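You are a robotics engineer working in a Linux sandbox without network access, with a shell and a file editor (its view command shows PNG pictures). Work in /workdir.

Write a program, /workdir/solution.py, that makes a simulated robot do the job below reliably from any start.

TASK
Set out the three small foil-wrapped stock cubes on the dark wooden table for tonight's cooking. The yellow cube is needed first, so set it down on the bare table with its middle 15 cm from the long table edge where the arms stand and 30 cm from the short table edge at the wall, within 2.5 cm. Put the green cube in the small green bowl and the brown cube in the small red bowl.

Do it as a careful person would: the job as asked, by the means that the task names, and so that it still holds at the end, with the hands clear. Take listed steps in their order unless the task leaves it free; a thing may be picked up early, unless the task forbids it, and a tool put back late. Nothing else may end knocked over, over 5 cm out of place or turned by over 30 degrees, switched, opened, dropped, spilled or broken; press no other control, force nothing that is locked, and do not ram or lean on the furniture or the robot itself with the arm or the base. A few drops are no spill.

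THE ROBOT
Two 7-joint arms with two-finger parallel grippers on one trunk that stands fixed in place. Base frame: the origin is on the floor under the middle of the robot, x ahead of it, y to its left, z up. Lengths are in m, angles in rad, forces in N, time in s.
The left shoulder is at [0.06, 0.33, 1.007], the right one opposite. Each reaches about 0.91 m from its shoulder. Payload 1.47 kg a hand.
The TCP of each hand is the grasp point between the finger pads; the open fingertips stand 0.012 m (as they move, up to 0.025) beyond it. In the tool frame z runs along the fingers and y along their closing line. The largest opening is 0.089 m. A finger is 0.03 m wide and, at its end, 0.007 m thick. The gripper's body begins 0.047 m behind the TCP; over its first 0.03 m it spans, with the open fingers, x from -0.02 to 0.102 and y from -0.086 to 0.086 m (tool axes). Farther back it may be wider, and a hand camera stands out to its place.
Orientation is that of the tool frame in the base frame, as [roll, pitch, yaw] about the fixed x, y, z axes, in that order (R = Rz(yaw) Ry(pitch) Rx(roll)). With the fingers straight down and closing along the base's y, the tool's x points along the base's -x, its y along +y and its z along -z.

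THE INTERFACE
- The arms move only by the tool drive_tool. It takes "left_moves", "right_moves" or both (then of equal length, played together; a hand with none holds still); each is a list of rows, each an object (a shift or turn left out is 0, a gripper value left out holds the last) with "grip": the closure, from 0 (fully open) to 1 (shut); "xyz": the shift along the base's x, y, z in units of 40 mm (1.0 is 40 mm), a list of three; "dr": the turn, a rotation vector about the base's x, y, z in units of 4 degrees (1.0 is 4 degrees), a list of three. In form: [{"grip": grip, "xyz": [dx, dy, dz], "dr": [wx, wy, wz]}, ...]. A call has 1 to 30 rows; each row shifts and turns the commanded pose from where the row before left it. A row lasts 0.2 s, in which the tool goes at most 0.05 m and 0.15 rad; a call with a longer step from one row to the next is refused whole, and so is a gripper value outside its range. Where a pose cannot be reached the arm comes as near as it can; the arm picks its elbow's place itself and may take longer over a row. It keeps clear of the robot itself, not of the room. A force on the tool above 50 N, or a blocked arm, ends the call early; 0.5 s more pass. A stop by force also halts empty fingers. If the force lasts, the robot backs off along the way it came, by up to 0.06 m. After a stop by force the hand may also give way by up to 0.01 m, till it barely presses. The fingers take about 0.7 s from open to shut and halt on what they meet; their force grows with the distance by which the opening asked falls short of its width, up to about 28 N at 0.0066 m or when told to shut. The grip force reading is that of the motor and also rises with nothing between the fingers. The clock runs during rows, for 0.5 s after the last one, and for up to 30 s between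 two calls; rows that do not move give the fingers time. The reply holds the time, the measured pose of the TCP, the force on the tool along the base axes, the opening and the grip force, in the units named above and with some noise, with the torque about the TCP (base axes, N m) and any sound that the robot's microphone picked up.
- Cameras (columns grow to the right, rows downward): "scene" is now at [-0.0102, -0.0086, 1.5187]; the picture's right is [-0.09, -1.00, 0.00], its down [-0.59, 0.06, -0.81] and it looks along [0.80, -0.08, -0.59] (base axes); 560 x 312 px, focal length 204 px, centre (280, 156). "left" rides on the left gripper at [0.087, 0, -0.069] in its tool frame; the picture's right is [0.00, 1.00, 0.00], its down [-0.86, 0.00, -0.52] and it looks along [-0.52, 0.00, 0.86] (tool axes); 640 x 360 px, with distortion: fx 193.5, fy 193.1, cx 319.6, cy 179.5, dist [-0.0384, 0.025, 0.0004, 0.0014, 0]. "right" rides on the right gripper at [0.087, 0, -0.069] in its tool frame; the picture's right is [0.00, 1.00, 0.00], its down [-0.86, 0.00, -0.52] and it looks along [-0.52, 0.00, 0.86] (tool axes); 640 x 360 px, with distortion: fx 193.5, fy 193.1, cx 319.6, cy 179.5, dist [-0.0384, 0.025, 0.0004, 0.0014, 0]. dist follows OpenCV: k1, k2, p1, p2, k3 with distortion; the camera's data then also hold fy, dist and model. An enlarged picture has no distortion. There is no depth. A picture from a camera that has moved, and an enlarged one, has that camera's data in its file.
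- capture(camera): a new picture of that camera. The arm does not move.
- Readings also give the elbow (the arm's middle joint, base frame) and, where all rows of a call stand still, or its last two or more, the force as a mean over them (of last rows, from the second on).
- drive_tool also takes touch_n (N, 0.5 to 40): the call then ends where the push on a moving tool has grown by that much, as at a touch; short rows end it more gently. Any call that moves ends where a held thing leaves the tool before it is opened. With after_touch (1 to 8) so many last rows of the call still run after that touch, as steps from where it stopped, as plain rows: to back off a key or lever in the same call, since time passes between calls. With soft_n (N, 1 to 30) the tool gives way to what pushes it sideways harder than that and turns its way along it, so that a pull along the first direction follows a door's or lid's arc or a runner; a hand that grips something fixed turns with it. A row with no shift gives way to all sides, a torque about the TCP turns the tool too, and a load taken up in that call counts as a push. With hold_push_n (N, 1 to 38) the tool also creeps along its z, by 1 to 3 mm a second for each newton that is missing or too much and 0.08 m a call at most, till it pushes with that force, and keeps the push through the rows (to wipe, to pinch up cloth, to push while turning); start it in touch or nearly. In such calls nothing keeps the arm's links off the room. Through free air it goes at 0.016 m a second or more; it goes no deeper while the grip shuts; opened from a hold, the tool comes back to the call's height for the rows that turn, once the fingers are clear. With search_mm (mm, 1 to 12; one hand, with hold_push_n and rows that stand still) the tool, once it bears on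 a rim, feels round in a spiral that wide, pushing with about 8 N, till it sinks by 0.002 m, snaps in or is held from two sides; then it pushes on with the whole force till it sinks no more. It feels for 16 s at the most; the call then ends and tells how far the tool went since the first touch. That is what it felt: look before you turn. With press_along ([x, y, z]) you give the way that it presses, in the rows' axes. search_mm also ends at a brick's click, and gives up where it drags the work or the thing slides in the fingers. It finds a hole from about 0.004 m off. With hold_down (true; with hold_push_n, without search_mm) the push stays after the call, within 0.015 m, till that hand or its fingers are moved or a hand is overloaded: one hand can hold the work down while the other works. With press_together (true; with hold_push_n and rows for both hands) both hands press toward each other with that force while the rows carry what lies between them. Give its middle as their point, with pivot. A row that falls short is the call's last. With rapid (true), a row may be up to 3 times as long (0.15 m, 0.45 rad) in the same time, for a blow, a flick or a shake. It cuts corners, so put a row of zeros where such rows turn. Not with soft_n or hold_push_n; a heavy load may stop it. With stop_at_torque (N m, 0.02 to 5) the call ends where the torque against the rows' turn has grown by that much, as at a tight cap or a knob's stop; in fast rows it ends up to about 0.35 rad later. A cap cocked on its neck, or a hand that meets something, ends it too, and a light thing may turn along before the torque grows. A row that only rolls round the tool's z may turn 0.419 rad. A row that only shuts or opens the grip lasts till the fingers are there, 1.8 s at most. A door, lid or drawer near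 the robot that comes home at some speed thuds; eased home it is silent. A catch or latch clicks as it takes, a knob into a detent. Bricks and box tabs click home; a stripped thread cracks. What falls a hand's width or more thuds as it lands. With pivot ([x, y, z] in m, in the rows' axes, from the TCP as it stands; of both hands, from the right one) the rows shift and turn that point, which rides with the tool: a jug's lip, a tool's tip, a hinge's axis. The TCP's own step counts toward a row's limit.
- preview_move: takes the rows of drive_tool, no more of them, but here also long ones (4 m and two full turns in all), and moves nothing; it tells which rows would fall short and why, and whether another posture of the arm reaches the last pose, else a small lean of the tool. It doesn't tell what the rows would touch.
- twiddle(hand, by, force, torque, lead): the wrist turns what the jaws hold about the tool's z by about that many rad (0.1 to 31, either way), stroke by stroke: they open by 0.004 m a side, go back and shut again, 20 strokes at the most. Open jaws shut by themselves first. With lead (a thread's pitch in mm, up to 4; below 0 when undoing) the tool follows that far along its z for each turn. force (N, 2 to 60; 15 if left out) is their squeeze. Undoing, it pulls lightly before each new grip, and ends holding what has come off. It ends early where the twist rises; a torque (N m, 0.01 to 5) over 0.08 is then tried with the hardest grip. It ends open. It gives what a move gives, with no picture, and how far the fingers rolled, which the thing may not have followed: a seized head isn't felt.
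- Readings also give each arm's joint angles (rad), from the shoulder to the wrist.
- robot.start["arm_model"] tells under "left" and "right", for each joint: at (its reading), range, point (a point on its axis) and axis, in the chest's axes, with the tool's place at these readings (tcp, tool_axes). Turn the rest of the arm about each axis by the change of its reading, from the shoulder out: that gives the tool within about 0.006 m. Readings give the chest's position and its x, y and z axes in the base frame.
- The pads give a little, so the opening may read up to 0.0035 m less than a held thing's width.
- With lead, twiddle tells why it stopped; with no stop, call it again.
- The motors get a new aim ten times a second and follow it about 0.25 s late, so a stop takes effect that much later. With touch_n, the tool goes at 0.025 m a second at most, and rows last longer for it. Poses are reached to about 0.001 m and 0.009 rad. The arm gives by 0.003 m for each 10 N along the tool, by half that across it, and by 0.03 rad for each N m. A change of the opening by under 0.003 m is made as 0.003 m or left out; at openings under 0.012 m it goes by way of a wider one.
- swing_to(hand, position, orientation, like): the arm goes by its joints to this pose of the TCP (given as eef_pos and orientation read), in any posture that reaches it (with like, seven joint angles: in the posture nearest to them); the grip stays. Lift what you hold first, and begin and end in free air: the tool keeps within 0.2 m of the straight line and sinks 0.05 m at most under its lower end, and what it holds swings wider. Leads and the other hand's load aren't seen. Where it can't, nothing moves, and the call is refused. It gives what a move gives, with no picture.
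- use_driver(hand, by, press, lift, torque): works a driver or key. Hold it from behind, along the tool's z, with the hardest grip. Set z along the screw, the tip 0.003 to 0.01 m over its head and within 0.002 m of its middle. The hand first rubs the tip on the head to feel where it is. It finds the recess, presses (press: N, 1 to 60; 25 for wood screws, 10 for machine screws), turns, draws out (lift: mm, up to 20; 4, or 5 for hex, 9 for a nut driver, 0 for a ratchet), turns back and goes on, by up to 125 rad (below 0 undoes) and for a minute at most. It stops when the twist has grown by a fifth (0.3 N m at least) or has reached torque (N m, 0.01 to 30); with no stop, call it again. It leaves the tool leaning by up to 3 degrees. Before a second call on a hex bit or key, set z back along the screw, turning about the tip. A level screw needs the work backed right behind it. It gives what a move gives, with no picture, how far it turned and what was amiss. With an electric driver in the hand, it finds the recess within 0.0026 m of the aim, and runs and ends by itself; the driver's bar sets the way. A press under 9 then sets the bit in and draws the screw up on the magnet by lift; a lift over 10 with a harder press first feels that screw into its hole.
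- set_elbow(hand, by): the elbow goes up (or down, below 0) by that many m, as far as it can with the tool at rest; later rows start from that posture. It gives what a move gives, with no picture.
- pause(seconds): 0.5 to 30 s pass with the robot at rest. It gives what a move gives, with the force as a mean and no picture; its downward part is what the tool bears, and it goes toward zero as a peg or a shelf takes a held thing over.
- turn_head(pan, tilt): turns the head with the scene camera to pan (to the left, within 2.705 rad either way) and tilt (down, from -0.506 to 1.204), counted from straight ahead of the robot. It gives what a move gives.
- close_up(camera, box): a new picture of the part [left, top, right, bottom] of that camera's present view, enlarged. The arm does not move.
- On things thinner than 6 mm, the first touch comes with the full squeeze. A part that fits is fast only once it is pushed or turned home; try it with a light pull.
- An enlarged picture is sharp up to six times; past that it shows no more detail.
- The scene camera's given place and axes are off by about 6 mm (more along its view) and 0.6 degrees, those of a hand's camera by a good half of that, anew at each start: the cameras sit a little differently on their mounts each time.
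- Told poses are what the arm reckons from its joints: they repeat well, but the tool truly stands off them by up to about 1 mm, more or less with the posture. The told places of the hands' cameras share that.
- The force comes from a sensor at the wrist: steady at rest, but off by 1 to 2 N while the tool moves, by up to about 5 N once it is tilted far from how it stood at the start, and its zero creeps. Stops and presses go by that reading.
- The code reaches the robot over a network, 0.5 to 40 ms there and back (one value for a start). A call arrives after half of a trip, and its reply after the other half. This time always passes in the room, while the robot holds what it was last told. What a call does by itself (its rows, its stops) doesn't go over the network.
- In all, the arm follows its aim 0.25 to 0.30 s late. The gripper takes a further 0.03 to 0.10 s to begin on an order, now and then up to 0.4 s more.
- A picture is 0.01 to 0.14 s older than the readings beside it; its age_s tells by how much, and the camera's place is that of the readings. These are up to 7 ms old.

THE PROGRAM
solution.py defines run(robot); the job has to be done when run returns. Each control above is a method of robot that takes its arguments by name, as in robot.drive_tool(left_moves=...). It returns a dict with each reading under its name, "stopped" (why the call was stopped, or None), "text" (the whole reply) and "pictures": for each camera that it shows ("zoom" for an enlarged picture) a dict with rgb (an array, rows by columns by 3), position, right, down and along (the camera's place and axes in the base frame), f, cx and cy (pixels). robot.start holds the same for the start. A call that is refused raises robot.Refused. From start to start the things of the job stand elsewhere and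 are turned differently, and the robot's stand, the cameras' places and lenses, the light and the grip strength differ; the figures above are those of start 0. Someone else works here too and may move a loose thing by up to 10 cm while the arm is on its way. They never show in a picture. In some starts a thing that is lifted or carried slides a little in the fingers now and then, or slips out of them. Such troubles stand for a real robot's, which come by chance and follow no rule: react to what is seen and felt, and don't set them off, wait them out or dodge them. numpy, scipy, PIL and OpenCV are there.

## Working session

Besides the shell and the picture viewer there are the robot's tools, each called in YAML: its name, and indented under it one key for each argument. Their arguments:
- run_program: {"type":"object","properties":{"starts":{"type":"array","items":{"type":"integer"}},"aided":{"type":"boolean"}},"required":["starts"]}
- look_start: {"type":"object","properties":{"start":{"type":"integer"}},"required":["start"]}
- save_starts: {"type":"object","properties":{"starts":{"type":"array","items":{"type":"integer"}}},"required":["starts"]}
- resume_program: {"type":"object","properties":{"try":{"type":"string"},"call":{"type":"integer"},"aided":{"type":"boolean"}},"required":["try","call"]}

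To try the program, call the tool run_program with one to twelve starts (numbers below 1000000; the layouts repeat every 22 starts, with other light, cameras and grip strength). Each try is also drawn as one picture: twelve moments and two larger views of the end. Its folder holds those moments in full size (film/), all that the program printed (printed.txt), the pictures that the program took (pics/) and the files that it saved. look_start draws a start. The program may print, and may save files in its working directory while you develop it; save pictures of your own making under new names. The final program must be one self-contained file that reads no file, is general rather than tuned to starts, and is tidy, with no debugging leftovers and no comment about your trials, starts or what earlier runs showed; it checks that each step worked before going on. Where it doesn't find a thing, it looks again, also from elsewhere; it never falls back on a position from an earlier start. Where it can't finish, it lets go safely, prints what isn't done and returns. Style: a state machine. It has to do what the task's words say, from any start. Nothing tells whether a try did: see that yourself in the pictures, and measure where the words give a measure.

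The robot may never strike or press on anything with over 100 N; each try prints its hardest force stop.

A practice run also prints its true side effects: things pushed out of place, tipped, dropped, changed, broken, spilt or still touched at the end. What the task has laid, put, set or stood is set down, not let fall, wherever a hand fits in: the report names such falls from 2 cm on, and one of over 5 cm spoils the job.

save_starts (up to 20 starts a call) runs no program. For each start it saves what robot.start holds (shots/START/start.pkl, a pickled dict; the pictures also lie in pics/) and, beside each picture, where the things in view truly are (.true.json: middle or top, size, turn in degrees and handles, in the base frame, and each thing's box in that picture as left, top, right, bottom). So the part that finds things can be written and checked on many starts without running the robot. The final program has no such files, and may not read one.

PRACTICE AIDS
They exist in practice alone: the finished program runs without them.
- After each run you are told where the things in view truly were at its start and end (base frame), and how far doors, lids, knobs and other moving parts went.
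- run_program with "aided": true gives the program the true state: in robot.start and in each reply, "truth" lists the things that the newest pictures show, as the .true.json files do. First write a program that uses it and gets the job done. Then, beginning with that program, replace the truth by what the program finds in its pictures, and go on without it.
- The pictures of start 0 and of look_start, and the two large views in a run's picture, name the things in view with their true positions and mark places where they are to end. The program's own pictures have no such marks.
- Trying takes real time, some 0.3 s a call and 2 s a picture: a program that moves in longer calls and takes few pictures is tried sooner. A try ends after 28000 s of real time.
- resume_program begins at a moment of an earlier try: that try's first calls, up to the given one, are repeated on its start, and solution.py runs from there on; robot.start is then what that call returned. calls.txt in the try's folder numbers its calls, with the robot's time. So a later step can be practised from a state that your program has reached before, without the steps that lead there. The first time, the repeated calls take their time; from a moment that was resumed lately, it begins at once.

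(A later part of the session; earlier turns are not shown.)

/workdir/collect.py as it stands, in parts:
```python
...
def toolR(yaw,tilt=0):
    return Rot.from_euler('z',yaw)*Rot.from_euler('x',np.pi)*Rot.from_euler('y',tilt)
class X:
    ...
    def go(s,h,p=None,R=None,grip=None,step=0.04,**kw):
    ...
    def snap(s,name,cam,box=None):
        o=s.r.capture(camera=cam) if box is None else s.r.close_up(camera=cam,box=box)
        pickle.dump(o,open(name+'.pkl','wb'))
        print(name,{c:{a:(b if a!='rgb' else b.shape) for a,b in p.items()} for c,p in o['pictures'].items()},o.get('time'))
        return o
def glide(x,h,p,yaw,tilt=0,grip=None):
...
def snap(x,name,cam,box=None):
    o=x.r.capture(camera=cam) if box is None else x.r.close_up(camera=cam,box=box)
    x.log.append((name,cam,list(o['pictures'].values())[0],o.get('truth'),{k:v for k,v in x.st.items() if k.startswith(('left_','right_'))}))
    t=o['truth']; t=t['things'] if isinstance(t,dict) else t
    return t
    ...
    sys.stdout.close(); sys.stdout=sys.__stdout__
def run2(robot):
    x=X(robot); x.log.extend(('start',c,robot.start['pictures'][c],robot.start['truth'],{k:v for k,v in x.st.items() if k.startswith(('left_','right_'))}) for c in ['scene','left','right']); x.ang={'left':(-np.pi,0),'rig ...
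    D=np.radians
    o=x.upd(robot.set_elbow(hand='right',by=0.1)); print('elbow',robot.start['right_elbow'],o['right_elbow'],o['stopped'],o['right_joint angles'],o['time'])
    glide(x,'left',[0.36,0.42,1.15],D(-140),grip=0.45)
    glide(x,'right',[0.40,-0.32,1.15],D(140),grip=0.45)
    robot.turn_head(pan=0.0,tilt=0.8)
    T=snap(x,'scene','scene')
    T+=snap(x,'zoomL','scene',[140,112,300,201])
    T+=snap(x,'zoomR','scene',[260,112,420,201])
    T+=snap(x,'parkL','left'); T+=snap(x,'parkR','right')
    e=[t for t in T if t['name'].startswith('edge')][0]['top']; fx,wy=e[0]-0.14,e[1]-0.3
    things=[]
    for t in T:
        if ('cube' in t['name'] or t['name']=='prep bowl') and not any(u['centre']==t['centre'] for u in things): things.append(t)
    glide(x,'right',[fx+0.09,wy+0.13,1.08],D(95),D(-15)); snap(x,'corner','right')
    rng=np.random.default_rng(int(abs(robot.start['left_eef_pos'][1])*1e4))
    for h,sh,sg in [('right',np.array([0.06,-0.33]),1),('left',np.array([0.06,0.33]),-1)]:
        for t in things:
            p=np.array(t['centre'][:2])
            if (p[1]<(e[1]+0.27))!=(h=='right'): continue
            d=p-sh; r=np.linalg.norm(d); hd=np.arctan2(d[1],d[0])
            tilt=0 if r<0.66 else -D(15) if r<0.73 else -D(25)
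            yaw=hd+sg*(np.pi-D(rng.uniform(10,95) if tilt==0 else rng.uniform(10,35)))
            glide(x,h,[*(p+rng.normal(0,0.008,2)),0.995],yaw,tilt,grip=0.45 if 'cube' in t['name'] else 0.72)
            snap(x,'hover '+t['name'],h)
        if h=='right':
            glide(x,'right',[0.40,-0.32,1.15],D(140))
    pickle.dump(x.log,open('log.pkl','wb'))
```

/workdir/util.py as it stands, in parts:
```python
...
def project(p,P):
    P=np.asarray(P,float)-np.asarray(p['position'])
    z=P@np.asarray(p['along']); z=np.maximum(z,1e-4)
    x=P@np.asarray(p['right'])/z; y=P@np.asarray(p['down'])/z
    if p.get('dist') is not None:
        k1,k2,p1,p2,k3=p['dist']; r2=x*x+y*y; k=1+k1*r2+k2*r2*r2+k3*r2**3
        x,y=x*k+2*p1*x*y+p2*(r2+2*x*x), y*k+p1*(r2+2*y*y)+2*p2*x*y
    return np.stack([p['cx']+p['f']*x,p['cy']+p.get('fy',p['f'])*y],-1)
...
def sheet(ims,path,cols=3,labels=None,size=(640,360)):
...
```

run_program:
  starts: [44,45,46,47,51,52,54,55,56,57,58,59]
  aided: true

```text
start 44: the program ran to its end; ended at 24 s after 22 calls; force stops 0; side effects: none; picture: runs/005_start44/film.png
truly, at the start (base frame, m): chicken stock cube middle [0.499, -0.077, 0.917], turned 94.0 degrees; edge of the table top [0.59, -0.25, 0.91], turned -180.0 degrees; vegetable stock cube middle [0.517, -0.262, 0.917], turned -17.0 degrees; bowl top [0.629, -0.009, 0.916], turned -83.0 degrees; beef stock cube middle [0.468, 0.032, 0.917], turned -34.0 degrees; bowl top [0.53, 0.21, 0.916], turned -125.0 degrees; prep bowl middle [0.53, 0.21, 0.931], turned -125.0 degrees; prep bowl middle [0.629, -0.009, 0.931], turned -83.0 degrees
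truly, at the end (base frame, m): chicken stock cube middle [0.499, -0.077, 0.917], turned 94.0 degrees; edge of the table top [0.59, -0.25, 0.91], turned -180.0 degrees; vegetable stock cube middle [0.517, -0.262, 0.917], turned -17.0 degrees; bowl top [0.629, -0.009, 0.916], turned -83.0 degrees; beef stock cube middle [0.468, 0.032, 0.917], turned -34.0 degrees; bowl top [0.53, 0.21, 0.916], turned -125.0 degrees; prep bowl middle [0.53, 0.21, 0.931], turned -125.0 degrees; prep bowl middle [0.629, -0.009, 0.931], turned -83.0 degrees; mug middle [0.794, 0.201, 0.958], turned -150.0 degrees; milk jug middle [0.778, 0.371, 0.975], turned -60.0 degrees; dark roast coffee pod middle [0.74, 0.46, 0.932], turned 180.0 degrees; sponge middle [0.77, -0.1, 0.926]

start 45: the program ran to its end; ended at 24 s after 22 calls; force stops 0; side effects: none; picture: runs/005_start45/film.png
truly, at the start (base frame, m): chicken stock cube middle [0.489, -0.046, 0.917], turned -1.0 degrees; edge of the table top [0.59, -0.25, 0.91], turned 180.0 degrees; vegetable stock cube middle [0.49, -0.126, 0.917], turned 159.0 degrees; bowl top [0.653, -0.102, 0.916], turned 124.0 degrees; beef stock cube middle [0.622, 0.024, 0.917], turned 171.0 degrees; bowl top [0.614, 0.257, 0.916], turned -121.0 degrees; prep bowl middle [0.614, 0.257, 0.931], turned -121.0 degrees; prep bowl middle [0.653, -0.102, 0.931], turned 124.0 degrees
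truly, at the end (base frame, m): chicken stock cube middle [0.489, -0.046, 0.917], turned -1.0 degrees; edge of the table top [0.59, -0.25, 0.91], turned 180.0 degrees; vegetable stock cube middle [0.49, -0.126, 0.917], turned 159.0 degrees; bowl top [0.653, -0.102, 0.916], turned 124.0 degrees; beef stock cube middle [0.622, 0.024, 0.917], turned 171.0 degrees; bowl top [0.614, 0.257, 0.916], turned -121.0 degrees; prep bowl middle [0.614, 0.257, 0.931], turned -121.0 degrees; mug middle [0.794, 0.2, 0.958], turned -150.0 degrees; milk jug middle [0.778, 0.37, 0.975], turned -60.0 degrees; dark roast coffee pod middle [0.74, 0.46, 0.932], turned 180.0 degrees; prep bowl middle [0.653, -0.102, 0.931], turned 124.0 degrees; cereal bowl middle [0.97, 0.34, 0.938], turned 180.0 degrees; sponge middle [0.77, -0.1, 0.926]; jug of top cream middle [0.98, 0.151, 0.975], turned -30.0 degrees; nutcracker middle [0.87, 0.54, 0.95], turned -90.0 degrees; spoon middle [1.0, 0.02, 0.919], turned -170.0 degrees

start 46: the program ran to its end; ended at 21 s after 22 calls; force stops 0; side effects: none; picture: runs/005_start46/film.png
truly, at the start (base frame, m): chicken stock cube middle [0.464, 0.128, 0.917], turned 71.0 degrees; edge of the table top [0.59, -0.15, 0.91], turned 180.0 degrees; vegetable stock cube middle [0.478, -0.081, 0.917], turned -105.0 degrees; bowl top [0.624, -0.017, 0.916], turned -88.0 degrees; beef stock cube middle [0.583, 0.186, 0.917], turned -74.0 degrees; bowl top [0.573, 0.392, 0.916], turned -21.0 degrees; prep bowl middle [0.573, 0.392, 0.931], turned -21.0 degrees; prep bowl middle [0.624, -0.017, 0.931], turned -88.0 degrees
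truly, at the end (base frame, m): chicken stock cube middle [0.464, 0.128, 0.917], turned 71.0 degrees; edge of the table top [0.59, -0.15, 0.91], turned 180.0 degrees; vegetable stock cube middle [0.478, -0.081, 0.917], turned -105.0 degrees; bowl top [0.624, -0.017, 0.916], turned -88.0 degrees; beef stock cube middle [0.583, 0.186, 0.917], turned -74.0 degrees; bowl top [0.573, 0.392, 0.916], turned -21.0 degrees; prep bowl middle [0.573, 0.392, 0.931], turned -21.0 degrees; milk jug middle [0.778, 0.47, 0.975], turned -60.0 degrees; mug middle [0.794, 0.3, 0.958], turned -150.0 degrees; dark roast coffee pod middle [0.74, 0.56, 0.932], turned 180.0 degrees; prep bowl middle [0.624, -0.017, 0.931], turned -88.0 degrees; cereal bowl middle [0.97, 0.44, 0.938], turned 180.0 degrees; nutcracker middle [0.87, 0.64, 0.95], turned -90.0 degrees; walnut middle [0.735, 0.765, 0.925], turned -116.0 degrees; sponge middle [0.77, 0.0, 0.926]; jug of top cream middle [0.98, 0.251, 0.975], turned -30.0 degrees

start 47: the program ran to its end; ended at 26 s after 22 calls; force stops 0; side effects: none; picture: runs/005_start47/film.png
truly, at the start (base frame, m): chicken stock cube middle [0.538, -0.056, 0.917], turned 93.0 degrees; edge of the table top [0.59, -0.25, 0.91], turned 180.0 degrees; vegetable stock cube middle [0.468, -0.14, 0.917], turned 165.0 degrees; bowl top [0.629, -0.144, 0.916], turned -80.0 degrees; beef stock cube middle [0.558, 0.051, 0.917], turned 94.0 degrees; bowl top [0.539, 0.191, 0.916], turned -142.0 degrees; prep bowl middle [0.539, 0.191, 0.931], turned -142.0 degrees; prep bowl middle [0.629, -0.144, 0.931], turned -80.0 degrees
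truly, at the end (base frame, m): chicken stock cube middle [0.538, -0.056, 0.917], turned 93.0 degrees; edge of the table top [0.59, -0.25, 0.91], turned 180.0 degrees; vegetable stock cube middle [0.468, -0.14, 0.917], turned 165.0 degrees; bowl top [0.629, -0.144, 0.916], turned -80.0 degrees; beef stock cube middle [0.558, 0.051, 0.917], turned 94.0 degrees; bowl top [0.539, 0.191, 0.916], turned -142.0 degrees; prep bowl middle [0.539, 0.191, 0.931], turned -142.0 degrees; mug middle [0.794, 0.2, 0.958], turned -150.0 degrees; milk jug middle [0.778, 0.37, 0.975], turned -60.0 degrees; dark roast coffee pod middle [0.74, 0.46, 0.932], turned 180.0 degrees; prep bowl middle [0.629, -0.144, 0.931], turned -80.0 degrees; sponge middle [0.77, -0.1, 0.926]; jug of top cream middle [0.98, 0.151, 0.975], turned -30.0 degrees
truly, parts that move: ceiling light switch rocker turns from -7 (shut) to 7 (open) degrees: 7 at the start, 7 to 7 on the way, 7 at the end

start 51: the program ran to its end; ended at 22 s after 22 calls; force stops 0; side effects: none; picture: runs/005_start51/film.png
truly, at the start (base frame, m): chicken stock cube middle [0.58, -0.004, 0.917], turned 158.0 degrees; edge of the table top [0.59, -0.2, 0.91], turned -180.0 degrees; vegetable stock cube middle [0.533, -0.031, 0.917], turned 76.0 degrees; bowl top [0.639, -0.084, 0.916], turned -4.0 degrees; beef stock cube middle [0.511, 0.148, 0.917], turned -86.0 degrees; bowl top [0.495, 0.237, 0.916], turned 101.0 degrees; prep bowl middle [0.495, 0.237, 0.931], turned 101.0 degrees; prep bowl middle [0.639, -0.084, 0.931], turned -4.0 degrees; ceiling light switch rocker middle [0.29, -0.611, 1.243], turned to 7.0 degrees (shut -7.0, open 7.0)
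truly, at the end (base frame, m): chicken stock cube middle [0.58, -0.004, 0.917], turned 158.0 degrees; edge of the table top [0.59, -0.2, 0.91], turned -180.0 degrees; vegetable stock cube middle [0.533, -0.031, 0.917], turned 76.0 degrees; bowl top [0.639, -0.084, 0.916], turned -4.0 degrees; beef stock cube middle [0.511, 0.148, 0.917], turned -86.0 degrees; bowl top [0.495, 0.237, 0.916], turned 101.0 degrees; prep bowl middle [0.495, 0.237, 0.931], turned 101.0 degrees; mug middle [0.794, 0.251, 0.958], turned -150.0 degrees; prep bowl middle [0.639, -0.084, 0.931], turned -4.0 degrees; dark roast coffee pod middle [0.74, 0.51, 0.932], turned 180.0 degrees; sponge middle [0.77, -0.05, 0.926]
truly, parts that move: ceiling light switch rocker turns from -7 (shut) to 7 (open) degrees: 7 at the start, 7 to 7 on the way, 7 at the end

start 52: the program ran to its end; ended at 20 s after 20 calls; force stops 0; side effects: none; picture: runs/005_start52/film.png
truly, at the start (base frame, m): chicken stock cube middle [0.665, -0.073, 0.917], turned 88.0 degrees; edge of the table top [0.64, -0.2, 0.91], turned 180.0 degrees; vegetable stock cube middle [0.54, -0.097, 0.917], turned -155.0 degrees; bowl top [0.711, 0.08, 0.916], turned -19.0 degrees; beef stock cube middle [0.542, 0.069, 0.917], turned 59.0 degrees; bowl top [0.625, 0.3, 0.916], turned 122.0 degrees
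truly, at the end (base frame, m): chicken stock cube middle [0.665, -0.073, 0.917], turned 88.0 degrees; edge of the table top [0.64, -0.2, 0.91], turned 180.0 degrees; vegetable stock cube middle [0.54, -0.097, 0.917], turned -155.0 degrees; bowl top [0.711, 0.08, 0.916], turned -19.0 degrees; beef stock cube middle [0.542, 0.069, 0.917], turned 59.0 degrees; bowl top [0.625, 0.3, 0.916], turned 122.0 degrees; prep bowl middle [0.625, 0.3, 0.931], turned 122.0 degrees; mug middle [0.844, 0.25, 0.958], turned -150.0 degrees; milk jug middle [0.828, 0.42, 0.975], turned -60.0 degrees; prep bowl middle [0.711, 0.08, 0.931], turned -19.0 degrees; dark roast coffee pod middle [0.79, 0.51, 0.932], turned 180.0 degrees; sponge middle [0.82, -0.05, 0.926]; cereal bowl middle [1.02, 0.39, 0.938], turned 180.0 degrees; jug of top cream middle [1.03, 0.201, 0.975], turned -30.0 degrees; nutcracker middle [0.92, 0.59, 0.95], turned -90.0 degrees

start 54: the program ran to its end; ended at 20 s after 20 calls; force stops 0; side effects: none; picture: runs/005_start54/film.png
truly, at the start (base frame, m): chicken stock cube middle [0.467, 0.056, 0.917], turned -126.0 degrees; edge of the table top [0.59, -0.2, 0.91], turned 180.0 degrees; vegetable stock cube middle [0.521, -0.09, 0.917], turned 67.0 degrees; beef stock cube middle [0.479, 0.166, 0.917], turned -83.0 degrees; bowl top [0.62, -0.011, 0.916], turned -169.0 degrees; prep bowl middle [0.62, -0.011, 0.931], turned -169.0 degrees
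truly, at the end (base frame, m): chicken stock cube middle [0.467, 0.056, 0.917], turned -126.0 degrees; edge of the table top [0.59, -0.2, 0.91], turned 180.0 degrees; vegetable stock cube middle [0.521, -0.09, 0.917], turned 67.0 degrees; bowl top [0.765, -0.166, 0.916], turned 169.0 degrees; beef stock cube middle [0.479, 0.166, 0.917], turned -83.0 degrees; bowl top [0.62, -0.011, 0.916], turned -169.0 degrees; prep bowl middle [0.62, -0.011, 0.931], turned -169.0 degrees; ceiling light switch rocker middle [0.29, -0.611, 1.243], turned to 7.0 degrees (shut -7.0, open 7.0); mug middle [0.794, 0.25, 0.958], turned -150.0 degrees; sponge middle [0.77, -0.05, 0.926]; milk jug middle [0.778, 0.42, 0.975], turned -60.0 degrees; twine drawer middle [0.614, -0.542, 1.455], slid to 0.0 (shut 0.0, open 0.098); prep bowl middle [0.765, -0.166, 0.931], turned 169.0 degrees; dark roast coffee pod middle [0.74, 0.51, 0.932], turned 180.0 degrees
truly, parts that move: ceiling light switch rocker turns from -7 (shut) to 7 (open) degrees: 7 at the start, 7 to 7 on the way, 7 at the end; twine drawer slides from 0 (shut) to 98 (open) mm: 0 at the start, 0 to 0 on the way, 0 at the end

start 55: the program ran to its end; ended at 22 s after 22 calls; force stops 0; side effects: none; picture: runs/005_start55/film.png
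truly, at the start (base frame, m): chicken stock cube middle [0.564, -0.084, 0.917], turned 17.0 degrees; edge of the table top [0.59, -0.25, 0.91], turned -180.0 degrees; vegetable stock cube middle [0.522, -0.219, 0.917], turned 171.0 degrees; bowl top [0.66, -0.07, 0.916], turned -180.0 degrees; beef stock cube middle [0.573, 0.064, 0.917], turned 52.0 degrees; bowl top [0.51, 0.224, 0.916], turned -179.0 degrees; prep bowl middle [0.51, 0.224, 0.931], turned -179.0 degrees; prep bowl middle [0.66, -0.07, 0.931], turned -180.0 degrees
truly, at the end (base frame, m): chicken stock cube middle [0.564, -0.084, 0.917], turned 17.0 degrees; edge of the table top [0.59, -0.25, 0.91], turned -180.0 degrees; vegetable stock cube middle [0.522, -0.219, 0.917], turned 171.0 degrees; bowl top [0.66, -0.07, 0.916], turned -180.0 degrees; beef stock cube middle [0.573, 0.064, 0.917], turned 52.0 degrees; bowl top [0.51, 0.224, 0.916], turned -179.0 degrees; prep bowl middle [0.51, 0.224, 0.931], turned -179.0 degrees; mug middle [0.794, 0.201, 0.958], turned -150.0 degrees; milk jug middle [0.778, 0.371, 0.975], turned -60.0 degrees; dark roast coffee pod middle [0.74, 0.46, 0.932], turned 180.0 degrees; prep bowl middle [0.66, -0.07, 0.931], turned -180.0 degrees; sponge middle [0.77, -0.1, 0.926]

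start 56: the program ran to its end; ended at 19 s after 20 calls; force stops 0; side effects: none; picture: runs/005_start56/film.png
truly, at the start (base frame, m): chicken stock cube middle [0.539, 0.083, 0.917], turned 108.0 degrees; edge of the table top [0.59, -0.2, 0.91], turned 180.0 degrees; vegetable stock cube middle [0.466, 0.015, 0.917], turned -48.0 degrees; bowl top [0.651, 0.014, 0.916], turned 34.0 degrees; beef stock cube middle [0.667, 0.235, 0.917], turned -123.0 degrees; bowl top [0.586, 0.247, 0.916], turned -95.0 degrees; prep bowl middle [0.651, 0.014, 0.931], turned 34.0 degrees; prep bowl middle [0.586, 0.247, 0.931], turned -95.0 degrees
truly, at the end (base frame, m): chicken stock cube middle [0.539, 0.083, 0.917], turned 108.0 degrees; edge of the table top [0.59, -0.2, 0.91], turned 180.0 degrees; vegetable stock cube middle [0.466, 0.015, 0.917], turned -48.0 degrees; bowl top [0.651, 0.014, 0.916], turned 34.0 degrees; bowl top [0.586, 0.247, 0.916], turned -95.0 degrees; prep bowl middle [0.586, 0.247, 0.931], turned -95.0 degrees; mug middle [0.794, 0.25, 0.958], turned -150.0 degrees; milk jug middle [0.778, 0.42, 0.975], turned -60.0 degrees; prep bowl middle [0.651, 0.014, 0.931], turned 34.0 degrees; dark roast coffee pod middle [0.74, 0.51, 0.932], turned 180.0 degrees; sponge middle [0.77, -0.05, 0.926]; jug of top cream middle [0.98, 0.201, 0.975], turned -30.0 degrees; cereal bowl middle [0.97, 0.39, 0.938], turned 180.0 degrees; spoon middle [1.0, 0.07, 0.919], turned -170.0 degrees

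start 57: the program ran to its end; ended at 21 s after 22 calls; force stops 0; side effects: none; picture: runs/005_start57/film.png
truly, at the start (base frame, m): chicken stock cube middle [0.496, 0.066, 0.917], turned -173.0 degrees; edge of the table top [0.59, -0.2, 0.91], turned 180.0 degrees; vegetable stock cube middle [0.568, 0.051, 0.917], turned -102.0 degrees; bowl top [0.609, -0.055, 0.916], turned -39.0 degrees; beef stock cube middle [0.577, 0.257, 0.917], turned 120.0 degrees; bowl top [0.582, 0.138, 0.916], turned -17.0 degrees; prep bowl middle [0.609, -0.055, 0.931], turned -39.0 degrees; prep bowl middle [0.582, 0.138, 0.931], turned -17.0 degrees
truly, at the end (base frame, m): chicken stock cube middle [0.496, 0.066, 0.917], turned -173.0 degrees; edge of the table top [0.59, -0.2, 0.91], turned 180.0 degrees; vegetable stock cube middle [0.568, 0.051, 0.917], turned -102.0 degrees; bowl top [0.609, -0.055, 0.916], turned -39.0 degrees; beef stock cube middle [0.577, 0.257, 0.917], turned 120.0 degrees; bowl top [0.582, 0.138, 0.916], turned -17.0 degrees; prep bowl middle [0.582, 0.138, 0.931], turned -17.0 degrees; prep bowl middle [0.609, -0.055, 0.931], turned -39.0 degrees; mug middle [0.794, 0.25, 0.958], turned -150.0 degrees; sponge middle [0.77, -0.05, 0.926]; milk jug middle [0.778, 0.42, 0.975], turned -60.0 degrees; small lettuce middle [0.935, -0.039, 0.945], turned 177.0 degrees; spoon middle [1.0, 0.07, 0.919], turned -170.0 degrees; dark roast coffee pod middle [0.74, 0.51, 0.932], turned 180.0 degrees; jug of top cream middle [0.98, 0.201, 0.975], turned -30.0 degrees

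start 58: the program ran to its end; ended at 20 s after 22 calls; force stops 0; side effects: none; picture: runs/005_start58/film.png
truly, at the start (base frame, m): chicken stock cube middle [0.488, 0.113, 0.917], turned -162.0 degrees; edge of the table top [0.59, -0.2, 0.91], turned 180.0 degrees; vegetable stock cube middle [0.537, 0.05, 0.917], turned -171.0 degrees; bowl top [0.654, -0.106, 0.916], turned -5.0 degrees; beef stock cube middle [0.584, 0.243, 0.917], turned -4.0 degrees; bowl top [0.647, 0.156, 0.916], turned 122.0 degrees; prep bowl middle [0.647, 0.156, 0.931], turned 122.0 degrees
truly, at the end (base frame, m): chicken stock cube middle [0.488, 0.113, 0.917], turned -162.0 degrees; edge of the table top [0.59, -0.2, 0.91], turned 180.0 degrees; vegetable stock cube middle [0.537, 0.05, 0.917], turned -171.0 degrees; bowl top [0.654, -0.106, 0.916], turned -5.0 degrees; beef stock cube middle [0.584, 0.243, 0.917], turned -4.0 degrees; bowl top [0.647, 0.156, 0.916], turned 122.0 degrees; prep bowl middle [0.647, 0.156, 0.931], turned 122.0 degrees; mug middle [0.794, 0.25, 0.958], turned -150.0 degrees; sponge middle [0.77, -0.05, 0.926]; prep bowl middle [0.654, -0.106, 0.931], turned -5.0 degrees; milk jug middle [0.778, 0.42, 0.975], turned -60.0 degrees; spoon middle [1.0, 0.07, 0.919], turned -170.0 degrees; jug of top cream middle [0.98, 0.201, 0.975], turned -30.0 degrees; small lettuce middle [0.935, -0.039, 0.945], turned 177.0 degrees; dark roast coffee pod middle [0.74, 0.51, 0.932], turned 180.0 degrees; cereal bowl middle [0.97, 0.39, 0.938], turned 180.0 degrees

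start 59: the program ran to its end; ended at 22 s after 22 calls; force stops 0; side effects: none; picture: runs/005_start59/film.png
truly, at the start (base frame, m): chicken stock cube middle [0.471, 0.009, 0.917], turned -138.0 degrees; edge of the table top [0.59, -0.25, 0.91], turned 180.0 degrees; vegetable stock cube middle [0.494, -0.155, 0.917], turned -173.0 degrees; bowl top [0.581, -0.153, 0.916], turned 65.0 degrees; beef stock cube middle [0.541, 0.052, 0.917], turned -113.0 degrees; bowl top [0.496, 0.16, 0.916], turned -166.0 degrees; prep bowl middle [0.496, 0.16, 0.931], turned -166.0 degrees; prep bowl middle [0.581, -0.153, 0.931], turned 65.0 degrees
truly, at the end (base frame, m): chicken stock cube middle [0.471, 0.009, 0.917], turned -138.0 degrees; edge of the table top [0.59, -0.25, 0.91], turned 180.0 degrees; vegetable stock cube middle [0.494, -0.155, 0.917], turned -173.0 degrees; bowl top [0.581, -0.153, 0.916], turned 65.0 degrees; beef stock cube middle [0.541, 0.052, 0.917], turned -113.0 degrees; bowl top [0.496, 0.16, 0.916], turned -166.0 degrees; prep bowl middle [0.496, 0.16, 0.931], turned -166.0 degrees; mug middle [0.794, 0.2, 0.958], turned -150.0 degrees; prep bowl middle [0.581, -0.153, 0.931], turned 65.0 degrees; milk jug middle [0.778, 0.37, 0.975], turned -60.0 degrees; dark roast coffee pod middle [0.74, 0.46, 0.932], turned 180.0 degrees; sponge middle [0.77, -0.1, 0.926]
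truly, parts that move: ceiling light switch rocker turns from -7 (shut) to 7 (open) degrees: 7 at the start, 7 to 7 on the way, 7 at the end
```

```bash
cd /workdir; python3 -c "
from util import *
L=pickle.load(open('runs/005_start54/log.pkl','rb'))
L=[l for l in L if l[0] in ('scene','zoomL','zoomR','corner')]
sheet([l[2]['rgb'] for l in L],'pics/e2.png',cols=2,labels=[l[0] for l in L])"
```

```text
(no output)
```

View /workdir/pics/e2.png

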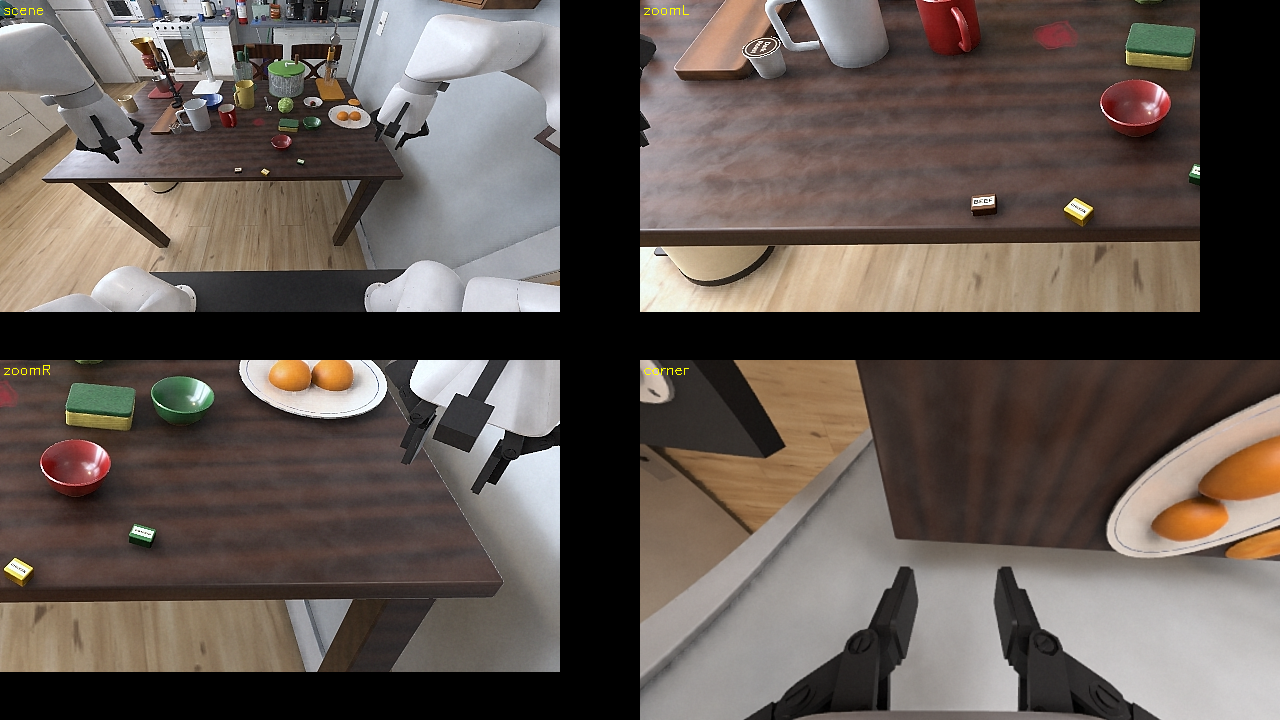

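run_program:
  starts: [60,61,62,63,64,65]
  aided: true

```text
start 60: the program ran to its end; ended at 20 s after 22 calls; force stops 0; side effects: none; picture: runs/006_start60/film.png
truly, at the start (base frame, m): chicken stock cube middle [0.478, 0.072, 0.917], turned -55.0 degrees; edge of the table top [0.59, -0.2, 0.91], turned 180.0 degrees; vegetable stock cube middle [0.533, -0.122, 0.917], turned 172.0 degrees; bowl top [0.576, -0.019, 0.916], turned -20.0 degrees; beef stock cube middle [0.481, 0.139, 0.917], turned 41.0 degrees; bowl top [0.596, 0.217, 0.916], turned 167.0 degrees; prep bowl middle [0.576, -0.019, 0.931], turned -20.0 degrees; prep bowl middle [0.596, 0.217, 0.931], turned 167.0 degrees
truly, at the end (base frame, m): chicken stock cube middle [0.478, 0.072, 0.917], turned -55.0 degrees; edge of the table top [0.59, -0.2, 0.91], turned 180.0 degrees; vegetable stock cube middle [0.533, -0.122, 0.917], turned 172.0 degrees; bowl top [0.576, -0.019, 0.916], turned -20.0 degrees; beef stock cube middle [0.481, 0.139, 0.917], turned 41.0 degrees; bowl top [0.596, 0.217, 0.916], turned 167.0 degrees; prep bowl middle [0.596, 0.217, 0.931], turned 167.0 degrees; mug middle [0.794, 0.25, 0.958], turned -150.0 degrees; prep bowl middle [0.576, -0.019, 0.931], turned -20.0 degrees; milk jug middle [0.778, 0.42, 0.975], turned -60.0 degrees; sponge middle [0.77, -0.05, 0.926]; dark roast coffee pod middle [0.74, 0.51, 0.932], turned 180.0 degrees; jug of top cream middle [0.98, 0.201, 0.975], turned -30.0 degrees; spoon middle [1.0, 0.07, 0.919], turned -170.0 degrees; small lettuce middle [0.935, -0.039, 0.945], turned 177.0 degrees
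truly, parts that move: twine drawer slides from 0 (shut) to 98 (open) mm: 0 at the start, 0 to 0 on the way, 0 at the end

start 61: the program ran to its end; ended at 23 s after 20 calls; force stops 0; side effects: none; picture: runs/006_start61/film.png
truly, at the start (base frame, m): chicken stock cube middle [0.639, 0.125, 0.917], turned 122.0 degrees; edge of the table top [0.64, -0.2, 0.91], turned -180.0 degrees; vegetable stock cube middle [0.535, -0.039, 0.917], turned -56.0 degrees; bowl top [0.685, -0.08, 0.916], turned 113.0 degrees; beef stock cube middle [0.564, 0.184, 0.917], turned -116.0 degrees; bowl top [0.726, 0.069, 0.916], turned -81.0 degrees; prep bowl middle [0.726, 0.069, 0.931], turned -81.0 degrees
truly, at the end (base frame, m): chicken stock cube middle [0.639, 0.125, 0.917], turned 122.0 degrees; edge of the table top [0.64, -0.2, 0.91], turned -180.0 degrees; vegetable stock cube middle [0.535, -0.039, 0.917], turned -56.0 degrees; bowl top [0.685, -0.08, 0.916], turned 113.0 degrees; beef stock cube middle [0.564, 0.184, 0.917], turned -116.0 degrees; bowl top [0.726, 0.069, 0.916], turned -81.0 degrees; prep bowl middle [0.726, 0.069, 0.931], turned -81.0 degrees; mug middle [0.844, 0.251, 0.958], turned -150.0 degrees; prep bowl middle [0.685, -0.08, 0.931], turned 113.0 degrees; milk jug middle [0.828, 0.421, 0.975], turned -60.0 degrees; sponge middle [0.82, -0.05, 0.926]; dark roast coffee pod middle [0.79, 0.51, 0.932], turned 180.0 degrees
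truly, parts that move: ceiling light switch rocker turns from -7 (shut) to 7 (open) degrees: 7 at the start, 7 to 7 on the way, 7 at the end

start 62: the program ran to its end; ended at 23 s after 22 calls; force stops 0; side effects: none; picture: runs/006_start62/film.png
truly, at the start (base frame, m): chicken stock cube middle [0.508, 0.03, 0.917], turned -153.0 degrees; edge of the table top [0.59, -0.2, 0.91], turned 180.0 degrees; vegetable stock cube middle [0.466, -0.043, 0.917], turned 120.0 degrees; bowl top [0.517, 0.12, 0.916], turned 35.0 degrees; beef stock cube middle [0.626, 0.212, 0.917], turned 65.0 degrees; bowl top [0.634, -0.044, 0.916], turned 67.0 degrees; prep bowl middle [0.517, 0.12, 0.931], turned 35.0 degrees; prep bowl middle [0.634, -0.044, 0.931], turned 67.0 degrees
truly, at the end (base frame, m): chicken stock cube middle [0.508, 0.03, 0.917], turned -153.0 degrees; edge of the table top [0.59, -0.2, 0.91], turned 180.0 degrees; vegetable stock cube middle [0.466, -0.043, 0.917], turned 120.0 degrees; bowl top [0.517, 0.12, 0.916], turned 35.0 degrees; beef stock cube middle [0.626, 0.212, 0.917], turned 65.0 degrees; bowl top [0.634, -0.044, 0.916], turned 67.0 degrees; prep bowl middle [0.517, 0.12, 0.931], turned 35.0 degrees; prep bowl middle [0.634, -0.044, 0.931], turned 67.0 degrees; sponge middle [0.77, -0.05, 0.926]; mug middle [0.794, 0.25, 0.958], turned -150.0 degrees; milk jug middle [0.778, 0.42, 0.975], turned -60.0 degrees; dark roast coffee pod middle [0.74, 0.51, 0.932], turned 180.0 degrees
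truly, parts that move: twine drawer slides from 0 (shut) to 98 (open) mm: 0 at the start, 0 to 0 on the way, 0 at the end

start 63: the program ran to its end; ended at 19 s after 20 calls; force stops 0; side effects: none; picture: runs/006_start63/film.png
truly, at the start (base frame, m): chicken stock cube middle [0.564, -0.095, 0.917], turned 80.0 degrees; edge of the table top [0.64, -0.25, 0.91], turned 180.0 degrees; vegetable stock cube middle [0.52, -0.184, 0.917], turned 122.0 degrees; bowl top [0.669, -0.104, 0.916], turned -4.0 degrees; beef stock cube middle [0.561, 0.006, 0.917], turned -75.0 degrees; prep bowl middle [0.669, -0.104, 0.931], turned -4.0 degrees
truly, at the end (base frame, m): chicken stock cube middle [0.564, -0.095, 0.917], turned 80.0 degrees; edge of the table top [0.64, -0.25, 0.91], turned 180.0 degrees; vegetable stock cube middle [0.52, -0.184, 0.917], turned 122.0 degrees; bowl top [0.669, -0.104, 0.916], turned -4.0 degrees; beef stock cube middle [0.561, 0.006, 0.917], turned -75.0 degrees; bowl top [0.739, 0.058, 0.916], turned -80.0 degrees; prep bowl middle [0.669, -0.104, 0.931], turned -4.0 degrees
truly, parts that move: ceiling light switch rocker turns from -7 (shut) to 7 (open) degrees: 7 at the start, 7 to 7 on the way, 7 at the end

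start 64: the program ran to its end; ended at 20 s after 20 calls; force stops 0; side effects: none; picture: runs/006_start64/film.png
truly, at the start (base frame, m): chicken stock cube middle [0.539, -0.012, 0.917], turned 81.0 degrees; edge of the table top [0.59, -0.2, 0.91], turned 180.0 degrees; vegetable stock cube middle [0.476, -0.096, 0.917], turned -28.0 degrees; bowl top [0.641, -0.123, 0.916], turned 6.0 degrees; beef stock cube middle [0.579, 0.115, 0.917], turned 83.0 degrees; bowl top [0.687, 0.1, 0.916], turned 40.0 degrees; prep bowl middle [0.641, -0.123, 0.931], turned 6.0 degrees
truly, at the end (base frame, m): chicken stock cube middle [0.539, -0.012, 0.917], turned 81.0 degrees; edge of the table top [0.59, -0.2, 0.91], turned 180.0 degrees; vegetable stock cube middle [0.476, -0.096, 0.917], turned -28.0 degrees; bowl top [0.641, -0.123, 0.916], turned 6.0 degrees; beef stock cube middle [0.579, 0.115, 0.917], turned 83.0 degrees; bowl top [0.687, 0.1, 0.916], turned 40.0 degrees; prep bowl middle [0.687, 0.1, 0.931], turned 40.0 degrees; prep bowl middle [0.641, -0.123, 0.931], turned 6.0 degrees; sponge middle [0.77, -0.05, 0.926]; mug middle [0.794, 0.25, 0.958], turned -150.0 degrees; milk jug middle [0.778, 0.42, 0.975], turned -60.0 degrees; small lettuce middle [0.935, -0.039, 0.945], turned 177.0 degrees; spoon middle [1.0, 0.07, 0.919], turned -170.0 degrees; jug of top cream middle [0.98, 0.201, 0.975], turned -30.0 degrees; dark roast coffee pod middle [0.74, 0.51, 0.932], turned 180.0 degrees

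start 65: the program ran to its end; ended at 20 s after 20 calls; force stops 0; side effects: none; picture: runs/006_start65/film.png
truly, at the start (base frame, m): chicken stock cube middle [0.501, 0.068, 0.917], turned -20.0 degrees; edge of the table top [0.59, -0.15, 0.91], turned -180.0 degrees; vegetable stock cube middle [0.494, -0.002, 0.917], turned -75.0 degrees; bowl top [0.629, 0.117, 0.916], turned 38.0 degrees; beef stock cube middle [0.575, 0.207, 0.917], turned -174.0 degrees; bowl top [0.621, 0.344, 0.916], turned 176.0 degrees; prep bowl middle [0.629, 0.117, 0.931], turned 38.0 degrees; prep bowl middle [0.621, 0.344, 0.931], turned 176.0 degrees
truly, at the end (base frame, m): chicken stock cube middle [0.501, 0.068, 0.917], turned -20.0 degrees; edge of the table top [0.59, -0.15, 0.91], turned -180.0 degrees; vegetable stock cube middle [0.494, -0.002, 0.917], turned -75.0 degrees; bowl top [0.629, 0.117, 0.916], turned 38.0 degrees; beef stock cube middle [0.575, 0.207, 0.917], turned -174.0 degrees; bowl top [0.621, 0.344, 0.916], turned 176.0 degrees; prep bowl middle [0.621, 0.344, 0.931], turned 176.0 degrees; mug middle [0.794, 0.301, 0.958], turned -150.0 degrees; milk jug middle [0.778, 0.471, 0.975], turned -60.0 degrees; prep bowl middle [0.629, 0.117, 0.931], turned 38.0 degrees; dark roast coffee pod middle [0.74, 0.56, 0.932], turned 180.0 degrees; sponge middle [0.77, 0.0, 0.926]; cereal bowl middle [0.97, 0.44, 0.938], turned -180.0 degrees; jug of top cream middle [0.979, 0.252, 0.975], turned -30.0 degrees; nutcracker middle [0.87, 0.64, 0.95], turned -90.0 degrees; spoon middle [1.0, 0.12, 0.919], turned -170.0 degrees
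```

```bash
cd /workdir; python3 - <<'E'
s=open('collect.py').read()
a=s.index("def run2(robot):")
s=s[:a]+'''def run2(robot):
    x=X(robot); x.ang={'left':(-np.pi,0),'right':(np.pi,0)}
    D=np.radians
    glide(x,'left',[0.36,0.42,1.15],D(-140),grip=0.45)
    glide(x,'right',[0.40,-0.32,1.15],D(140),grip=0.45)
    robot.turn_head(pan=0.0,tilt=0.8)
    T=snap(x,'scene','scene')
    spots={'chicken':[0.55,-0.36],'vegetable':[0.62,-0.30],'beef':[0.55,-0.24]}
    h='right'; sh=np.array([0.06,-0.33])
    for name in ['chicken','vegetable','beef']:
        t=[t for t in T if t['name'].startswith(name)][0]
        for k in range(2):
            p=np.array(t['centre'][:2]); d=p-sh; hd=np.arctan2(d[1],d[0])
            cy=D(t['yaw']) if k==0 else x.ang[h][0]
            yaw=hd+D(82)+(cy-hd-D(82))%(np.pi/2)
            if k==1: yaw=D(150)
            glide(x,h,[*p,0.995],yaw,grip=0.45); 
            if k==1: snap(x,'hover '+name,h)
            glide(x,h,[*p,0.938],yaw); x.go(h,grip=1); glide(x,h,[*p,1.0],yaw)
            glide(x,h,[*spots[name],0.99],D(150))
            x.go(h,[*spots[name],0.965],toolR(D(150))*Rot.from_euler('x',D(58)))
            x.go(h,grip=0.45); x.go(h,[*spots[name],1.0],toolR(D(150)))
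            U=snap(x,'hover '+name,h)
            t=[t for t in U if t['name'].startswith(name)]
            print(t)
            if not t: break
            t=t[0]
            if k==0 and name=='vegetable': break
    glide(x,'right',[0.40,-0.32,1.15],D(140))
    snap(x,'scene','scene'); snap(x,'zoomR','scene',[260,112,420,201]); snap(x,'parkR','right')
    pickle.dump(x.log,open('log.pkl','wb'))
'''
open('solution.py','w').write(s); open('tumble.py','w').write(s)
E
```

```text
(no output)
```

run_program:
  starts: [67,69,89]
  aided: true

```text
start 67: the program ran to its end; ended at 68 s after 55 calls; force stops 0; side effects: chicken stock cube was let fall 3 cm into its place; picture: runs/007_start67/film.png
truly, at the start (base frame, m): chicken stock cube middle [0.489, -0.046, 0.917], turned -1.0 degrees; edge of the table top [0.59, -0.25, 0.91], turned -180.0 degrees; vegetable stock cube middle [0.49, -0.126, 0.917], turned 159.0 degrees; bowl top [0.653, -0.102, 0.916], turned 124.0 degrees; beef stock cube middle [0.622, 0.024, 0.917], turned 172.0 degrees; bowl top [0.614, 0.257, 0.916], turned -121.0 degrees; prep bowl middle [0.653, -0.102, 0.931], turned 124.0 degrees; prep bowl middle [0.614, 0.257, 0.931], turned -121.0 degrees
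truly, at the end (base frame, m): chicken stock cube middle [0.54, -0.384, 0.921], turned -26.0 degrees; edge of the table top [0.59, -0.25, 0.91], turned -180.0 degrees; vegetable stock cube middle [0.607, -0.324, 0.917], turned 149.0 degrees; bowl top [0.653, -0.102, 0.916], turned 124.0 degrees; beef stock cube middle [0.525, -0.28, 0.917], turned 150.0 degrees; bowl top [0.614, 0.257, 0.916], turned -121.0 degrees; prep bowl middle [0.614, 0.257, 0.931], turned -121.0 degrees; prep bowl middle [0.653, -0.102, 0.931], turned 124.0 degrees; dark roast coffee pod middle [0.74, 0.46, 0.932], turned 180.0 degrees

start 69: the program ran to its end; ended at 70 s after 55 calls; force stops 0; side effects: chicken stock cube was let fall 4 cm into its place; picture: runs/007_start69/film.png
truly, at the start (base frame, m): chicken stock cube middle [0.538, -0.056, 0.917], turned 93.0 degrees; edge of the table top [0.59, -0.25, 0.91], turned 180.0 degrees; vegetable stock cube middle [0.468, -0.14, 0.917], turned 165.0 degrees; bowl top [0.629, -0.144, 0.916], turned -80.0 degrees; beef stock cube middle [0.558, 0.051, 0.917], turned 94.0 degrees; bowl top [0.539, 0.191, 0.916], turned -142.0 degrees; prep bowl middle [0.539, 0.191, 0.931], turned -142.0 degrees; prep bowl middle [0.629, -0.144, 0.931], turned -80.0 degrees
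truly, at the end (base frame, m): chicken stock cube middle [0.535, -0.384, 0.917], turned 60.0 degrees; edge of the table top [0.59, -0.25, 0.91], turned 180.0 degrees; vegetable stock cube middle [0.606, -0.323, 0.917], turned 151.0 degrees; bowl top [0.635, -0.139, 0.916], turned -83.0 degrees; beef stock cube middle [0.536, -0.263, 0.917], turned 59.0 degrees; bowl top [0.539, 0.191, 0.916], turned -142.0 degrees; prep bowl middle [0.539, 0.191, 0.931], turned -142.0 degrees; prep bowl middle [0.635, -0.139, 0.931], turned -83.0 degrees; dark roast coffee pod middle [0.74, 0.46, 0.932], turned 180.0 degrees

start 89: the program ran to its end; ended at 67 s after 55 calls; force stops 0; side effects: none; picture: runs/007_start89/film.png
truly, at the start (base frame, m): chicken stock cube middle [0.489, -0.046, 0.917], turned -1.0 degrees; edge of the table top [0.59, -0.25, 0.91], turned 180.0 degrees; vegetable stock cube middle [0.49, -0.126, 0.917], turned 159.0 degrees; bowl top [0.653, -0.102, 0.916], turned 124.0 degrees; beef stock cube middle [0.622, 0.024, 0.917], turned 171.0 degrees; bowl top [0.614, 0.257, 0.916], turned -121.0 degrees; prep bowl middle [0.614, 0.257, 0.931], turned -121.0 degrees
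truly, at the end (base frame, m): chicken stock cube middle [0.538, -0.383, 0.921], turned -30.0 degrees; edge of the table top [0.59, -0.25, 0.91], turned 180.0 degrees; vegetable stock cube middle [0.612, -0.313, 0.921], turned 150.0 degrees; bowl top [0.653, -0.102, 0.916], turned 124.0 degrees; beef stock cube middle [0.548, -0.263, 0.917], turned 172.0 degrees; bowl top [0.614, 0.257, 0.916], turned -121.0 degrees; prep bowl middle [0.614, 0.257, 0.931], turned -121.0 degrees; prep bowl middle [0.653, -0.102, 0.931], turned 124.0 degrees; dark roast coffee pod middle [0.74, 0.46, 0.932], turned 180.0 degrees
truly, parts that move: ceiling light switch rocker turns from -7 (shut) to 7 (open) degrees: 7 at the start, 7 to 7 on the way, 7 at the end
```

```bash
cd /workdir; python3 -c "
from util import *
ims=[];lab=[]
for r in ['67','69','89']:
    L=pickle.load(open(f'runs/007_start{r}/log.pkl','rb'))
    for l in L:
        if l[0].startswith('hover'):
            t=[t for t in l[3] if t['name'].startswith(l[0][6:])]
            if not t: continue
            t=t[0]; u,v=project(l[2],t['centre']).astype(int)
            ims.append(cv2.copyMakeBorder(l[2]['rgb'],50,50,50,50,0)[v:v+100,u:u+100]); lab.append(f\"{r} {t['yaw']} {t['tilt']} {t['centre'][2]}\")
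        if l[0]=='zoomR':
            u,v=project(l[2],[0.57,-0.32,0.92]).astype(int)
            ims.append(cv2.copyMakeBorder(l[2]['rgb'],80,80,80,80,0)[v:v+160,u:u+160]); lab.append('zoom')
sheet(ims,'pics/e3.png',cols=9,labels=lab,size=(200,200))"
```

```text
(no output)
```

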